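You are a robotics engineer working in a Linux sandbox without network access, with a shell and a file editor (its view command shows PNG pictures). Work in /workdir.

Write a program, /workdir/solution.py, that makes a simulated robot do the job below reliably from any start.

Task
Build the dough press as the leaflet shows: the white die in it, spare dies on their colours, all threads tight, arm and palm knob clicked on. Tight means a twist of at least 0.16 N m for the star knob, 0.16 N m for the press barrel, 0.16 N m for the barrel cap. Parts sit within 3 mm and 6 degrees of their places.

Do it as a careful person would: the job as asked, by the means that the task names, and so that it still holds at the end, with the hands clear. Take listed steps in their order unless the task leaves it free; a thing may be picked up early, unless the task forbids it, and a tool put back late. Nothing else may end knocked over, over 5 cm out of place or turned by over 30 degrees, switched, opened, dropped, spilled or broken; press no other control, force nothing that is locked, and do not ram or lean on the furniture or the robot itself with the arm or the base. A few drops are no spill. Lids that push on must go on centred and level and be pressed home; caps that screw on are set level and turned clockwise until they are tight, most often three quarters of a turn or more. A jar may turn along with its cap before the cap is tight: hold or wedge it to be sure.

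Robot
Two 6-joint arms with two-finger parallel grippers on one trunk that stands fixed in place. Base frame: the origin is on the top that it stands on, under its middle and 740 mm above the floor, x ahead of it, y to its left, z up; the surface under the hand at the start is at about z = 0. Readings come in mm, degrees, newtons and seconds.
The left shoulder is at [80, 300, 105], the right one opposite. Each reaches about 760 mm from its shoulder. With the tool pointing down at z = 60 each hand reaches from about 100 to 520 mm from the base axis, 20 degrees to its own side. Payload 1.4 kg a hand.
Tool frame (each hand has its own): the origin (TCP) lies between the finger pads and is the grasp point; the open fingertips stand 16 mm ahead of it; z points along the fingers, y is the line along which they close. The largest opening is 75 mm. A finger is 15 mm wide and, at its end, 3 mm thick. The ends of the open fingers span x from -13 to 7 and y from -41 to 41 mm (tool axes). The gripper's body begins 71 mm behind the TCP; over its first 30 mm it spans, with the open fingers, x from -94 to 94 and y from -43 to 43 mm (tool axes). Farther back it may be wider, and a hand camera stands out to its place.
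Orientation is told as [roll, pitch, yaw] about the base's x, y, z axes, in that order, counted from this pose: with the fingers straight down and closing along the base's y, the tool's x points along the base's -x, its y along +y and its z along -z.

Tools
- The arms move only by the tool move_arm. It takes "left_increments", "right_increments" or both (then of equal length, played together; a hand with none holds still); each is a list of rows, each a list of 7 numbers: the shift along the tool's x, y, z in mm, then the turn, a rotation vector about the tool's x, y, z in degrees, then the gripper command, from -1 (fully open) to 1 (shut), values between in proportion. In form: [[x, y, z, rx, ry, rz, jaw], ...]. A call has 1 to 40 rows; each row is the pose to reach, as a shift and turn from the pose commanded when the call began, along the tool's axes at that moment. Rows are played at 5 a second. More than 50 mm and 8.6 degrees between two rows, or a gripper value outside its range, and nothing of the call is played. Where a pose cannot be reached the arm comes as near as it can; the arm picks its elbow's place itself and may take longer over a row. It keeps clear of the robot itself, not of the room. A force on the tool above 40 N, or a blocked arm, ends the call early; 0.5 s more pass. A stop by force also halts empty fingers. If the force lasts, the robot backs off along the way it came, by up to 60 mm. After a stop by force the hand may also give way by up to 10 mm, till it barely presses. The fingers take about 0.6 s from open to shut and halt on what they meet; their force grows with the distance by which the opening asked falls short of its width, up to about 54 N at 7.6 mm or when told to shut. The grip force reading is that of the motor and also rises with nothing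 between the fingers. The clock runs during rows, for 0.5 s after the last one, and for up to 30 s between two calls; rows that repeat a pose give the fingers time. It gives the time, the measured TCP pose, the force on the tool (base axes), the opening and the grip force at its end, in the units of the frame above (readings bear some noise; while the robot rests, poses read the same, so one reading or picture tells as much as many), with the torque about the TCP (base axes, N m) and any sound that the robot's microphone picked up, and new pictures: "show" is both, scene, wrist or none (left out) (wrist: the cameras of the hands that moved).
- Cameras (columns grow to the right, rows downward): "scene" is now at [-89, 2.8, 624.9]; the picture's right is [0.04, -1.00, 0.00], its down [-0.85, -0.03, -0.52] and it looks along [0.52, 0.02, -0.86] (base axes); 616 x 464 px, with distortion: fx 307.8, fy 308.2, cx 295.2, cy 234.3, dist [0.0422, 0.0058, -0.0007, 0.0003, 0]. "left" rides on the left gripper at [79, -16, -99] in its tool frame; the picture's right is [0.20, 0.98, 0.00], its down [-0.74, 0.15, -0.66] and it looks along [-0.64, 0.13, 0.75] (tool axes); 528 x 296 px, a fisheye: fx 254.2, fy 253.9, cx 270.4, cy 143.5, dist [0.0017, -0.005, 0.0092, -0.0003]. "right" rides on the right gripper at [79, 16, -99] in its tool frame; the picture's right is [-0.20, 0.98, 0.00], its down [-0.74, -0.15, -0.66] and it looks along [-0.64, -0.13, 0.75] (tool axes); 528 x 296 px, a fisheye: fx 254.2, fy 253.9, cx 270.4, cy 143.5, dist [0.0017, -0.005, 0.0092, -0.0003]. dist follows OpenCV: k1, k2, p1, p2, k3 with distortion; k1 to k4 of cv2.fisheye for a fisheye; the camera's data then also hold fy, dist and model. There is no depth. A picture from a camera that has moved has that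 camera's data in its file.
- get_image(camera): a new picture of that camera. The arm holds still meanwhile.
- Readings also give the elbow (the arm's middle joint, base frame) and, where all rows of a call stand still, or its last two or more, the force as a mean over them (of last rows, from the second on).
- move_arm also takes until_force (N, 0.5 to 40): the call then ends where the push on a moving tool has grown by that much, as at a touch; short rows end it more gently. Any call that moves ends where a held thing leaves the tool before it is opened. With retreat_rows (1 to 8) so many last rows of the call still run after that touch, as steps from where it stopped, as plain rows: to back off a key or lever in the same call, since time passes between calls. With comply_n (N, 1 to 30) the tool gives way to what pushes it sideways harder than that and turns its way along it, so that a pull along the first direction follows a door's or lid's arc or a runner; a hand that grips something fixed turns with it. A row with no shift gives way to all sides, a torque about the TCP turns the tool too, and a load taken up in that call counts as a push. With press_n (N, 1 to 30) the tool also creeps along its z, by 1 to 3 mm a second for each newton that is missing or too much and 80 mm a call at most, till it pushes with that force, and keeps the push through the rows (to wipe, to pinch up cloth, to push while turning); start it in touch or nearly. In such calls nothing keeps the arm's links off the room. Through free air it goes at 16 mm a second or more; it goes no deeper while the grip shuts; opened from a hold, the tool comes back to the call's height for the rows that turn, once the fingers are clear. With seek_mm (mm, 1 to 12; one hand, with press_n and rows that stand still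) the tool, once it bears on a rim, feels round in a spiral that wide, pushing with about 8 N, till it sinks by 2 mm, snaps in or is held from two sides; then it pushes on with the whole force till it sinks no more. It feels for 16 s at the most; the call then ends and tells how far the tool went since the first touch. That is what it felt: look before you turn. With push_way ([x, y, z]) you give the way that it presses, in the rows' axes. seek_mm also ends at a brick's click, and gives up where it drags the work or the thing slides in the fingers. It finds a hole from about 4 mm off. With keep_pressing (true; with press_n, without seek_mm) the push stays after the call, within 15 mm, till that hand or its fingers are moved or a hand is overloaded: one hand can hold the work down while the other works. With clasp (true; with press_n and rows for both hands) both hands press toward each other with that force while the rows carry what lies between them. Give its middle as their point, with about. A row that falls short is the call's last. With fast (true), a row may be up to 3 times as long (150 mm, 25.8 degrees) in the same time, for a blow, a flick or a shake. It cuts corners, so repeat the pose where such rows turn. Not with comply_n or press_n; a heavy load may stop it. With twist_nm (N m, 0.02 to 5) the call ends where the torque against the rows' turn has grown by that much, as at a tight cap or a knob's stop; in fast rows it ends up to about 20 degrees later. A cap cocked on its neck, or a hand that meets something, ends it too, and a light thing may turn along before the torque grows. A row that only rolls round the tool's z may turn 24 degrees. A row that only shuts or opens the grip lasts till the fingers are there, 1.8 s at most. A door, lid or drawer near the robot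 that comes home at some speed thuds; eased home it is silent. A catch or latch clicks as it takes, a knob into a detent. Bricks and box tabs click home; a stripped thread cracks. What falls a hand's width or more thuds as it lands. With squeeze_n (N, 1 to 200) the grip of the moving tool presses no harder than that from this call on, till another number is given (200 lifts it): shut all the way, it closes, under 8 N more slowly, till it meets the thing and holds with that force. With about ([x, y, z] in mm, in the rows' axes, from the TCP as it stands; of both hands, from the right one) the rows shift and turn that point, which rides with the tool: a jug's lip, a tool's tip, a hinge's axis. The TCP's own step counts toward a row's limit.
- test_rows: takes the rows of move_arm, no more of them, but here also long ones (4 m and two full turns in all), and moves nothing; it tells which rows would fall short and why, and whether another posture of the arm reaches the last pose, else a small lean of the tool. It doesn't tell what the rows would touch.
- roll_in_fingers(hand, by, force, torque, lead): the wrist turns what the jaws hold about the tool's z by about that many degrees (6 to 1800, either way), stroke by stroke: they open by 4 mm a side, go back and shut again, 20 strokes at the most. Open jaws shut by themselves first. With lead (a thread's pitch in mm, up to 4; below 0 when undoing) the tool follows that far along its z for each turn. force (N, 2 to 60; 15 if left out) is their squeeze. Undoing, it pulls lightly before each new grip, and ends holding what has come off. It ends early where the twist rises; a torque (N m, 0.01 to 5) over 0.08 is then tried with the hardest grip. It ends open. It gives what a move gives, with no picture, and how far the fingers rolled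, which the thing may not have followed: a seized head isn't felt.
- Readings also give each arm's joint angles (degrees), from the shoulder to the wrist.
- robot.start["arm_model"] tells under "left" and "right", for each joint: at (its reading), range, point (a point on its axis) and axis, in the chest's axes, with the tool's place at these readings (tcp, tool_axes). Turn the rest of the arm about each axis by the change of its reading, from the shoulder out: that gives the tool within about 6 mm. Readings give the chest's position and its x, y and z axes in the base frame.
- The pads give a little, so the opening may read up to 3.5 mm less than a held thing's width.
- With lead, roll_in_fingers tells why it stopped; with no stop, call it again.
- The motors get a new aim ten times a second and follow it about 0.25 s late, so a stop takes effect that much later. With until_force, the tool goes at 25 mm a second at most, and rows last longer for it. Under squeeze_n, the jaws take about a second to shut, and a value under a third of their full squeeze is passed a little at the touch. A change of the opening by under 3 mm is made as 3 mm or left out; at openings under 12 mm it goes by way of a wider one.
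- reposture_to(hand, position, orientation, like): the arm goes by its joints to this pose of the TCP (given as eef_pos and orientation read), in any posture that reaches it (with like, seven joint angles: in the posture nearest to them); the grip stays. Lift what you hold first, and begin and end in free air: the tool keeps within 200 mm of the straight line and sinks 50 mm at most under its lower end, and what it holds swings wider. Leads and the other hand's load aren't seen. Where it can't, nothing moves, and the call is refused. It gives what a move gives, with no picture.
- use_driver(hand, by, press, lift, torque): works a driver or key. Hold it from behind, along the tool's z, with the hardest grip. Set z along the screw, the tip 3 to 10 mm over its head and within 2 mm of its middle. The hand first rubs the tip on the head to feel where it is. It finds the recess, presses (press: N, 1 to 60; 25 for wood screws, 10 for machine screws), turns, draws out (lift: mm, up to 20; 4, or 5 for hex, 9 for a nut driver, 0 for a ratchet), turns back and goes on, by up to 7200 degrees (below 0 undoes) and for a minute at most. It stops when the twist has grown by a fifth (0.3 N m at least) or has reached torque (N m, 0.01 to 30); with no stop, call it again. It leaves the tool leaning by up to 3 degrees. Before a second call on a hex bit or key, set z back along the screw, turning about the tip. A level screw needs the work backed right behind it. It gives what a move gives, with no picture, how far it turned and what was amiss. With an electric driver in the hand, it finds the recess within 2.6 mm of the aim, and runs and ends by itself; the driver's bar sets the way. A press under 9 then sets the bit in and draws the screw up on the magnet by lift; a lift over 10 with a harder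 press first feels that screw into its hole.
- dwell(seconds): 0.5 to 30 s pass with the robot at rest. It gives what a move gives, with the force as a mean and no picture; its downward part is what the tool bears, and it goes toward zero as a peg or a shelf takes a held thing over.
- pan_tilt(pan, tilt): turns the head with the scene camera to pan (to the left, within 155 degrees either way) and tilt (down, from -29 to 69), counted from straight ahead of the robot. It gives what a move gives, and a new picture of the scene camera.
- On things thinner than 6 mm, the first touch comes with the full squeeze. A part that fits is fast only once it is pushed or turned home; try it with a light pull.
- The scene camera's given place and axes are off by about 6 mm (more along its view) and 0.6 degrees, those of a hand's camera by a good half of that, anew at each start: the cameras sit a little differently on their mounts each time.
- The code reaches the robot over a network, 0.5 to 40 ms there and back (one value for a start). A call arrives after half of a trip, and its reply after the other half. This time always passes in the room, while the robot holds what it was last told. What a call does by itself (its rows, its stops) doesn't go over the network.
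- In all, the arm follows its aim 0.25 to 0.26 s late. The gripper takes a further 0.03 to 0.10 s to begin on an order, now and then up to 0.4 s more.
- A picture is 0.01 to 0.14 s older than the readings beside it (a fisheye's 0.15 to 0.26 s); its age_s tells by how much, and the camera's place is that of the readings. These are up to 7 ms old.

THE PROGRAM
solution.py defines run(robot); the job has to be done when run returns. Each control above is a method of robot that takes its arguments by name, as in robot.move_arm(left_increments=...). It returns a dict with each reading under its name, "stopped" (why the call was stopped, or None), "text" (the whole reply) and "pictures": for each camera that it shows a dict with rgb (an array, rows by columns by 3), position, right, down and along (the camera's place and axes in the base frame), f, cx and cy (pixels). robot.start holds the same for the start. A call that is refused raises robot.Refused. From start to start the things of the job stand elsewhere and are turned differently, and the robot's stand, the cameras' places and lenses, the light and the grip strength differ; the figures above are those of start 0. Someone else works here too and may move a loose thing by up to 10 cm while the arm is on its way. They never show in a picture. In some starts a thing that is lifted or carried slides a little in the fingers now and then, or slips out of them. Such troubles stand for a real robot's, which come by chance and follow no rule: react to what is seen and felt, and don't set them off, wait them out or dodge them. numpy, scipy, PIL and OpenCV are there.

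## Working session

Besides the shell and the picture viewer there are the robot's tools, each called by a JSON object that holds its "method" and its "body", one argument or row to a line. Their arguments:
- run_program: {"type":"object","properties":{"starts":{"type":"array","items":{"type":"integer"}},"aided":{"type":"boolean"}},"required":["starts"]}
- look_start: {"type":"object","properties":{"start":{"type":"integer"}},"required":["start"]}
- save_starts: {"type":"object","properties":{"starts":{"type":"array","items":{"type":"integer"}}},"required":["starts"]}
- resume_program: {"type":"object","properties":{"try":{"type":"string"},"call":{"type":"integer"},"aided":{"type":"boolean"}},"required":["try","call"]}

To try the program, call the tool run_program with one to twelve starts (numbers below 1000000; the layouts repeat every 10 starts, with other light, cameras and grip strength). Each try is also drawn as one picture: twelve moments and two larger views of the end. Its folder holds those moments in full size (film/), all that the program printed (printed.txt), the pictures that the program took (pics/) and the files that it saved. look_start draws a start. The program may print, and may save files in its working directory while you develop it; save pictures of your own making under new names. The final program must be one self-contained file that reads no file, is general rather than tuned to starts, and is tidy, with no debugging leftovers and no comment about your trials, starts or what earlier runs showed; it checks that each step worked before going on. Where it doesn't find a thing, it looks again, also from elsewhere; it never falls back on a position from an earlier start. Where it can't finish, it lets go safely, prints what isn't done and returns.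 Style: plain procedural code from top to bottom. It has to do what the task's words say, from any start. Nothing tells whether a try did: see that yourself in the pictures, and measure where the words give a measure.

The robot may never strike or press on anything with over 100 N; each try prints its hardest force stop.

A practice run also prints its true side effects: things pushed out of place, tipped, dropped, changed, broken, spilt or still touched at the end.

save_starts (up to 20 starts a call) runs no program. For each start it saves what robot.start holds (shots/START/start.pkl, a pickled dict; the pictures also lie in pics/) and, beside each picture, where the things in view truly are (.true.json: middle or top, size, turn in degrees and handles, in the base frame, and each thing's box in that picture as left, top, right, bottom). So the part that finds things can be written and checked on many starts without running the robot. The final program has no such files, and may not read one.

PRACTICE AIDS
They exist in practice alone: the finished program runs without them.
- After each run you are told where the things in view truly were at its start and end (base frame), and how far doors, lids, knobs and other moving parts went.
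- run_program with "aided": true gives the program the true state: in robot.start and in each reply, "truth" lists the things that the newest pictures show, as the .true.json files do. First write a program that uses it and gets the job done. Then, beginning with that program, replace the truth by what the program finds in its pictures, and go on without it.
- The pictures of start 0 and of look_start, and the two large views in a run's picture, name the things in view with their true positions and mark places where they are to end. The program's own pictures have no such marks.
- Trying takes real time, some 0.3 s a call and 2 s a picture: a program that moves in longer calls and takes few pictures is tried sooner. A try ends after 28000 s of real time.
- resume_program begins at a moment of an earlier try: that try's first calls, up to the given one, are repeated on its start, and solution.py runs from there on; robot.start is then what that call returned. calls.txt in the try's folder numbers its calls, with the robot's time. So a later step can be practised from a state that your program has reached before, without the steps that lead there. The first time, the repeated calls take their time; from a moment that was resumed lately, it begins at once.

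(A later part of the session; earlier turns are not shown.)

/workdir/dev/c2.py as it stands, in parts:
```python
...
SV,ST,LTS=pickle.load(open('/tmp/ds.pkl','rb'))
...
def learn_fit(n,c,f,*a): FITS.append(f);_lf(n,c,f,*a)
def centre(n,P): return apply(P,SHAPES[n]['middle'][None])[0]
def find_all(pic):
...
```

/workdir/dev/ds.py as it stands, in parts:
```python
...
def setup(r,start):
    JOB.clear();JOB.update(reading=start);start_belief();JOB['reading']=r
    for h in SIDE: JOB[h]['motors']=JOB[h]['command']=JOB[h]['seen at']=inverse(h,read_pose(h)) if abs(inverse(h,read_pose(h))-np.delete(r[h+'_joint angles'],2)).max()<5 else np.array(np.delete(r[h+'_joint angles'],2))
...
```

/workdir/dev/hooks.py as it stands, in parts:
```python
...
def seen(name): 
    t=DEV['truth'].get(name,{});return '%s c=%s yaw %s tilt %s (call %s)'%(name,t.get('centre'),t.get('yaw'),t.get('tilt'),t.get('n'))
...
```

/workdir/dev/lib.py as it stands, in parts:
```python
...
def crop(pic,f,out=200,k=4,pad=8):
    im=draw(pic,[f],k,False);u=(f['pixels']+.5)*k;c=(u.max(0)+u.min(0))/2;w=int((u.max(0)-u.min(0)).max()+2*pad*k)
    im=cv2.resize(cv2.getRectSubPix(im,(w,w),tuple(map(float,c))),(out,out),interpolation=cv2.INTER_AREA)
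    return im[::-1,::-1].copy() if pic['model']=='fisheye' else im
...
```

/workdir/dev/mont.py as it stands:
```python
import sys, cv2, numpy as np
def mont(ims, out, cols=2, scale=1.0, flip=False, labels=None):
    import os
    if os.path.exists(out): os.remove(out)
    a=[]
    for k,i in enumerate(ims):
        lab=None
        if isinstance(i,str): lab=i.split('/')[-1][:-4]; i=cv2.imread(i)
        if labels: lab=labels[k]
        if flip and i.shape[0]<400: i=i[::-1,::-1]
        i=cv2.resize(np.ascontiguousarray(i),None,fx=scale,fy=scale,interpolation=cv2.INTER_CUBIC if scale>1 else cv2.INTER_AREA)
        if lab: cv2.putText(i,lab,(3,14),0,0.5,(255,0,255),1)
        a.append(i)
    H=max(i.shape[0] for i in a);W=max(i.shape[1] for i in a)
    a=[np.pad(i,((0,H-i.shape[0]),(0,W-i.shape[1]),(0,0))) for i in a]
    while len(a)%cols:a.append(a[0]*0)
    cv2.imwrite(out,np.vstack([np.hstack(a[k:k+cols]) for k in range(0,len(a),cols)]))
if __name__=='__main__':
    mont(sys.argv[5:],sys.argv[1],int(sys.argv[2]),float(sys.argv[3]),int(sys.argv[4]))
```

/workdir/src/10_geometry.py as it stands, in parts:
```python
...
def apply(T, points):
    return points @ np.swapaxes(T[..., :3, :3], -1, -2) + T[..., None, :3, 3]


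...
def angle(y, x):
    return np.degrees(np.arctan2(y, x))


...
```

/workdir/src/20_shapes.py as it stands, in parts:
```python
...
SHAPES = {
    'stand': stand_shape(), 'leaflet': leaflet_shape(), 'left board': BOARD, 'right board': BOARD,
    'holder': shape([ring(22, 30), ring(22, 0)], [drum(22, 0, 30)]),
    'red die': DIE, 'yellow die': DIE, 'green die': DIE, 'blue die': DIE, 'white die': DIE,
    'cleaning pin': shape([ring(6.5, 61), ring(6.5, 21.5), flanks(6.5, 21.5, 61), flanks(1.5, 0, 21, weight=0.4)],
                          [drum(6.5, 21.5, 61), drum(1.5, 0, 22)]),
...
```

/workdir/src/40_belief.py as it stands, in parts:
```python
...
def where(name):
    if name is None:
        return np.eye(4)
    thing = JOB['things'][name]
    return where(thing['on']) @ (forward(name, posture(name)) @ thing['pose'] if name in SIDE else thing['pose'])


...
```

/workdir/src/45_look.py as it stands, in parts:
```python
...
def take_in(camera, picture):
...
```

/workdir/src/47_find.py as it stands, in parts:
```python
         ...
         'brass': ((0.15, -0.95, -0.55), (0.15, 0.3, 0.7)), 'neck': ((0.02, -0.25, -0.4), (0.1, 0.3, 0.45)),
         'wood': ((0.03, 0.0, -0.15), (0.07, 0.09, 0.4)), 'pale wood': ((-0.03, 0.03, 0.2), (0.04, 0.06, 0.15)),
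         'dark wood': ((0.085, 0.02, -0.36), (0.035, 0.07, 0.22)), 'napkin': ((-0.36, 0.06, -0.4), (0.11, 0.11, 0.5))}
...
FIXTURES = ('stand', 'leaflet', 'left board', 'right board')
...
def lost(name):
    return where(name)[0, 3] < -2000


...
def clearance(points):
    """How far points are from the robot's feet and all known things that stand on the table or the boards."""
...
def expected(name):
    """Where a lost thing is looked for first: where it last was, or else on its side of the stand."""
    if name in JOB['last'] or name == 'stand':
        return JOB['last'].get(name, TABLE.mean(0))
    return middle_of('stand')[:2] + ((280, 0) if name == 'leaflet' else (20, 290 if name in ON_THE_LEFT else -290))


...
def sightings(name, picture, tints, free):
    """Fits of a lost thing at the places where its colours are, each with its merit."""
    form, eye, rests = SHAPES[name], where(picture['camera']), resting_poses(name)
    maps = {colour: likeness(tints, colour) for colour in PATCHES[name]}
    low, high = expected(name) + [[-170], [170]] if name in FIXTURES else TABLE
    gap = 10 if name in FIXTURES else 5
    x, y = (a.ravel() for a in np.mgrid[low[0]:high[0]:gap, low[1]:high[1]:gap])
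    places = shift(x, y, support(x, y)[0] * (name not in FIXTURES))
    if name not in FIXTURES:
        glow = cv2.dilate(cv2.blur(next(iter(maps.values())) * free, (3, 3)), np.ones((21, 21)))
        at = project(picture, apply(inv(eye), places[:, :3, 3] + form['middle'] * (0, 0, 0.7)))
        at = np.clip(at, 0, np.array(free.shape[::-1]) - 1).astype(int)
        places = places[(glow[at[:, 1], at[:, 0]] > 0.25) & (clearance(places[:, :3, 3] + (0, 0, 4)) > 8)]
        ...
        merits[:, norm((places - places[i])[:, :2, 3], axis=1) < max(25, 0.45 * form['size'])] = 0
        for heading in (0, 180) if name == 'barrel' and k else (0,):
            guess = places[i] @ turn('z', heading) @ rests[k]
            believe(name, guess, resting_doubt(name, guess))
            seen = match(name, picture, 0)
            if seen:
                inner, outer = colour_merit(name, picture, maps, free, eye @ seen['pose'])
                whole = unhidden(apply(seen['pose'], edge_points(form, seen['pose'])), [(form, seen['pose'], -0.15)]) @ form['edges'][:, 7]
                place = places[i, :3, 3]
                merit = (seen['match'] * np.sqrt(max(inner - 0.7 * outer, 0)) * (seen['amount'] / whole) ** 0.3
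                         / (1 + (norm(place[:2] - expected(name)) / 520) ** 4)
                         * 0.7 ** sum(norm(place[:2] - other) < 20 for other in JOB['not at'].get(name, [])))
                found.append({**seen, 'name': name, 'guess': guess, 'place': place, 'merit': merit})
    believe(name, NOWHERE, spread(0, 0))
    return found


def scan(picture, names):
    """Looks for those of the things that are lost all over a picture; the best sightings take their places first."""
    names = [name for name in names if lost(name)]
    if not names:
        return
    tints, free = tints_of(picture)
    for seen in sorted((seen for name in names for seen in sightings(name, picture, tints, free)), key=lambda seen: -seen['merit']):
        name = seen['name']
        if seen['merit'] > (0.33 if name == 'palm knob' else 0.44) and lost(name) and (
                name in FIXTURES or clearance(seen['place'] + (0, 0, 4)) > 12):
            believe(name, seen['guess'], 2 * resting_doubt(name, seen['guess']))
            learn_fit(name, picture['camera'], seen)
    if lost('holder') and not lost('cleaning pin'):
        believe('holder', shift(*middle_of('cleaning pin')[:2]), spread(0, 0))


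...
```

```bash
cd /workdir/dev; sed -i 's/^def centre(n,P)/import lib;lib.learn_fit=learn_fit\ndef centre(n,P)/' c2.py
export OMP_NUM_THREADS=1 OPENBLAS_NUM_THREADS=1; python3 c2.py sv 0 > /tmp/o1 2>&1 & python3 c2.py sv 1 > /tmp/o2 2>&1; wait; sort /tmp/o1 /tmp/o2; python3 c2.py st 0 > /tmp/o1 2>&1 & python3 c2.py st 1 > /tmp/o2 2>&1; wait; sort -n /tmp/o1 /tmp/o2 | sed 's/ die//g' | cut -c1-200; python3 - <<'E'
from mont import *
mont([cv2.imread('/tmp/det%d.png'%i)[130:520,200:700] for i in range(9)],'../pics/a.png',3,labels=list('012345678'))
E
```

```text
0 9s [640. 692.] 
1 10s [638. 685.] palm knob 0.49
2 10s [679. 824.] 
3 8s [689. 686.] barrel WRONG 0.56 [ 283. -413.   27.]; palm knob 0.49
4 11s [684. 690.] green die lost; barrel WRONG 0.69 [ 388. -120.   33.]
5 8s [638. 684.] drip cup 0.47
6 10s [677. 694.] white die WRONG 0.46 [296. 231.  16.]; palm knob 0.33
7 9s [648. 682.] palm knob 0.43
8 8s [643. 681.] star knob 0.44; barrel WRONG 0.69 [ 304. -145.   30.]; palm knob 0.50
9 9s [698. 680.] 
0 green lost; drip cup lost; barrel cap lost
1 green lost; drip cup lost; barrel WRONG 0.66 [ 382. -436.   29.]; barrel cap lost; palm knob lost
2 green lost; cleaning pin lost; press arm lost; palm knob WRONG 0.44 [ 448. -143.   16.]
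3 green lost; drip cup lost; barrel WRONG 0.45 [ 501. -290.   28.]
4 green lost; blue lost; drip cup lost; star knob lost; barrel WRONG 0.74 [ 392. -114.   34.]; palm knob 0.45
5 yellow lost; drip cup lost; plunger lost
6 blue lost; palm knob 0.48
7 red lost; blue lost; palm knob lost
8 red lost; green 0.48; drip cup lost; star knob lost; barrel WRONG 0.69 [ 307. -152.   30.]
9 blue lost; drip cup lost; palm knob lost
10 yellow lost; green lost; drip cup lost; barrel cap lost
11 yellow 0.49; green lost; drip cup lost; barrel WRONG 0.58 [ 381. -436.   29.]; palm knob lost
12 yellow lost; green lost; cleaning pin lost; palm knob 0.50
13 green lost; drip cup lost; barrel lost
14 green lost; blue lost; drip cup lost; star knob lost; barrel WRONG 0.66 [ 390. -130.   35.]
15 yellow lost; drip cup lost; plunger lost
16 blue lost; palm knob lost
17 red lost; blue lost; drip cup WRONG 0.51 [330. 360.  25.]; palm knob lost
18 red lost; green lost; drip cup lost; star knob lost; barrel WRONG 0.71 [ 308. -148.   32.]; palm knob 0.45
19 blue lost; drip cup lost; palm knob 0.42
100 green lost; drip cup lost; barrel cap lost
101 yellow lost; green lost; blue lost; drip cup lost; barrel cap lost; palm knob lost
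102 yellow lost; green lost; cleaning pin lost
103 green lost; drip cup lost; barrel lost
104 green lost; blue lost; drip cup lost; star knob lost; barrel WRONG 0.71 [ 394. -122.   35.]
105 yellow 0.50; drip cup lost; plunger lost
106 yellow 0.49; blue lost; palm knob lost
107 red lost; blue lost; drip cup lost; palm knob 0.40
108 red lost; yellow lost; green lost; drip cup lost; star knob lost; barrel WRONG 0.71 [ 308. -134.   31.]; palm knob 0.48
109 blue lost; drip cup WRONG 0.45 [454. 258.  15.]; palm knob lost
110 green lost; drip cup lost; barrel cap lost
111 yellow lost; green lost; blue 0.47; drip cup lost; barrel WRONG 0.59 [ 397. -426.   29.]; barrel cap lost; palm knob lost
112 yellow lost; green lost; cleaning pin lost; drip cup WRONG 0.73 [241. 632.  17.]
113 green lost; drip cup lost; barrel lost
114 green lost; blue lost; drip cup lost; press arm lost; star knob lost
115 yellow 0.50; drip cup lost; plunger lost; palm knob 0.46
116 blue lost; palm knob lost
117 red lost; blue lost; drip cup WRONG 0.47 [324. 354.  25.]; palm knob lost
118 red lost; green 0.45; drip cup lost; star knob lost; white 0.49; barrel WRONG 0.73 [ 305. -144.   32.]; palm knob 0.47
119 blue lost; drip cup lost; palm knob lost
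```

View /workdir/pics/a.png

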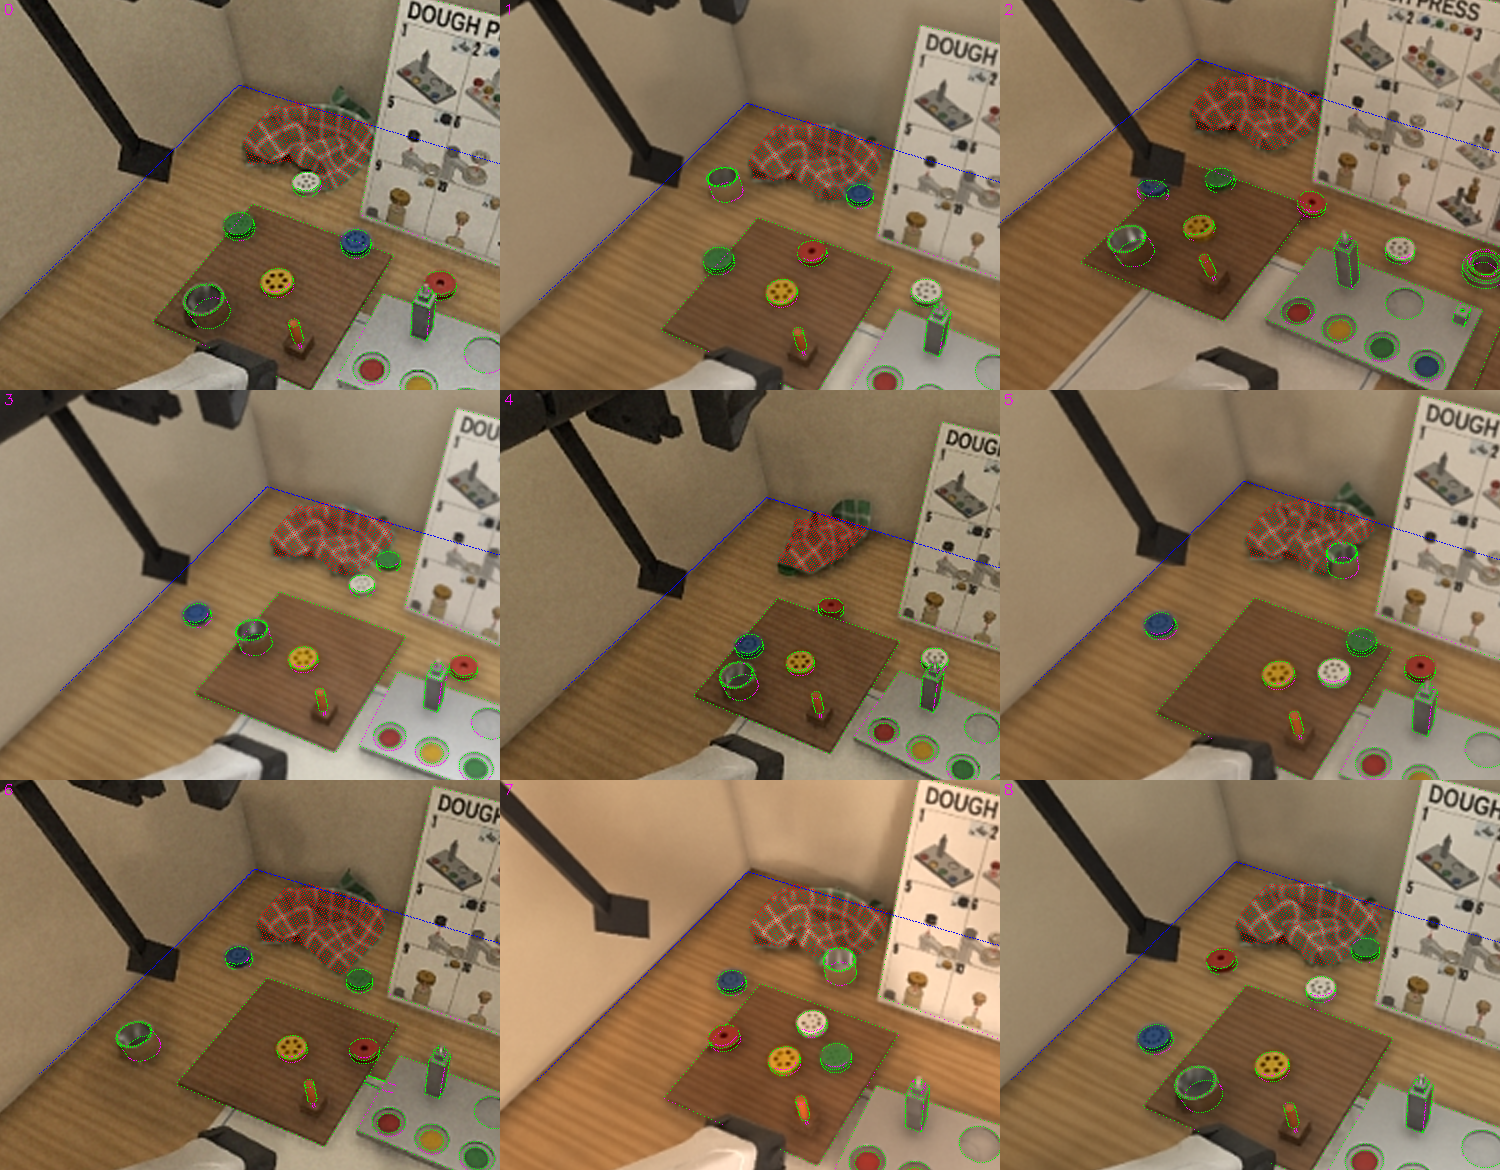

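```bash
cd /workdir; python3 - <<'E'
def sub(f,a,b):
    s=open(f).read();assert a in s,(f,a);open(f,'w').write(s.replace(a,b))
f='src/47_find.py'
sub(f,"""    low, high = expected(name)""","""    if name == 'palm knob':
        grey = picture['channels'][..., 0] + 6
        around = cv2.medianBlur(np.minimum(grey, 255).astype(np.uint8), 31 if picture['camera'] == 'scene camera' else 81)
        maps['pale wood'] *= np.clip((grey / around - 1.02) / 0.1, 0, 1)
    low, high = expected(name)""")
sub(f,"((-0.03, 0.03, 0.2), (0.04, 0.06, 0.15))","((-0.03, 0.03, 0.15), (0.05, 0.07, 0.35))")
sub(f,"""        if seen['merit'] > (0.33 if name == 'palm knob' else 0.44) and lost(name) and (
                name in FIXTURES or clearance(seen['place'] + (0, 0, 4)) > 12):
""","""        points = apply(where(picture['camera']) @ seen['pose'], SHAPES[name]['edges'][::4, :3])
        if seen['merit'] > 0.44 and lost(name) and (name in FIXTURES or min(clearance(points).min() + 7, clearance(seen['place']) - 12) > 0):
""")
sub(f,"place = places[i, :3, 3]\n","place = places[i, :3, 3] + (0, 0, 4)\n")
sub(f,"clearance(seen['place']) - 12","clearance(seen['place'][None])[0] - 12")
E
cd dev; export OMP_NUM_THREADS=1 OPENBLAS_NUM_THREADS=1; python3 c2.py sv 0 > /tmp/o1 2>&1 & python3 c2.py sv 1 > /tmp/o2 2>&1; wait; sort /tmp/o1 /tmp/o2; python3 - <<'E'
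from c2 import *
ims=[];lab=[]
for s,c,st,r,p,T in [d for d in SV if d[1]=='scene'][2:]:
    if s%10 not in(1,3,4,8,5,6): continue
    FITS.clear();setup(r,st);pic=take_in(c,p);scan(pic,['stand']);scan(pic,FIXTURES);scan(pic,['barrel','barrel cap','press arm'])
    for f in FITS:
        if f['name']=='barrel': ims+=[crop(pic,dict(f,hits=f['hits'][:0]),175,5),crop(pic,f,175,5)];lab+=[str(s),'%.0f'%angle(*where('barrel')[1::-1,2])]
mont(ims,'../pics/a.png',8,labels=lab)
E
```

```text
0 8s [639. 691.] 
1 9s [637. 685.] 
2 10s [680. 823.] 
3 8s [688. 686.] barrel WRONG 0.56 [ 282. -413.   27.]
4 11s [684. 691.] green die lost; barrel WRONG 0.69 [ 388. -119.   33.]
5 8s [638. 684.] drip cup 0.47
6 12s [678. 694.] palm knob 0.47
7 9s [647. 683.] palm knob 0.47
8 8s [643. 681.] star knob 0.44; barrel WRONG 0.69 [ 304. -145.   30.]
9 9s [698. 681.] 
```

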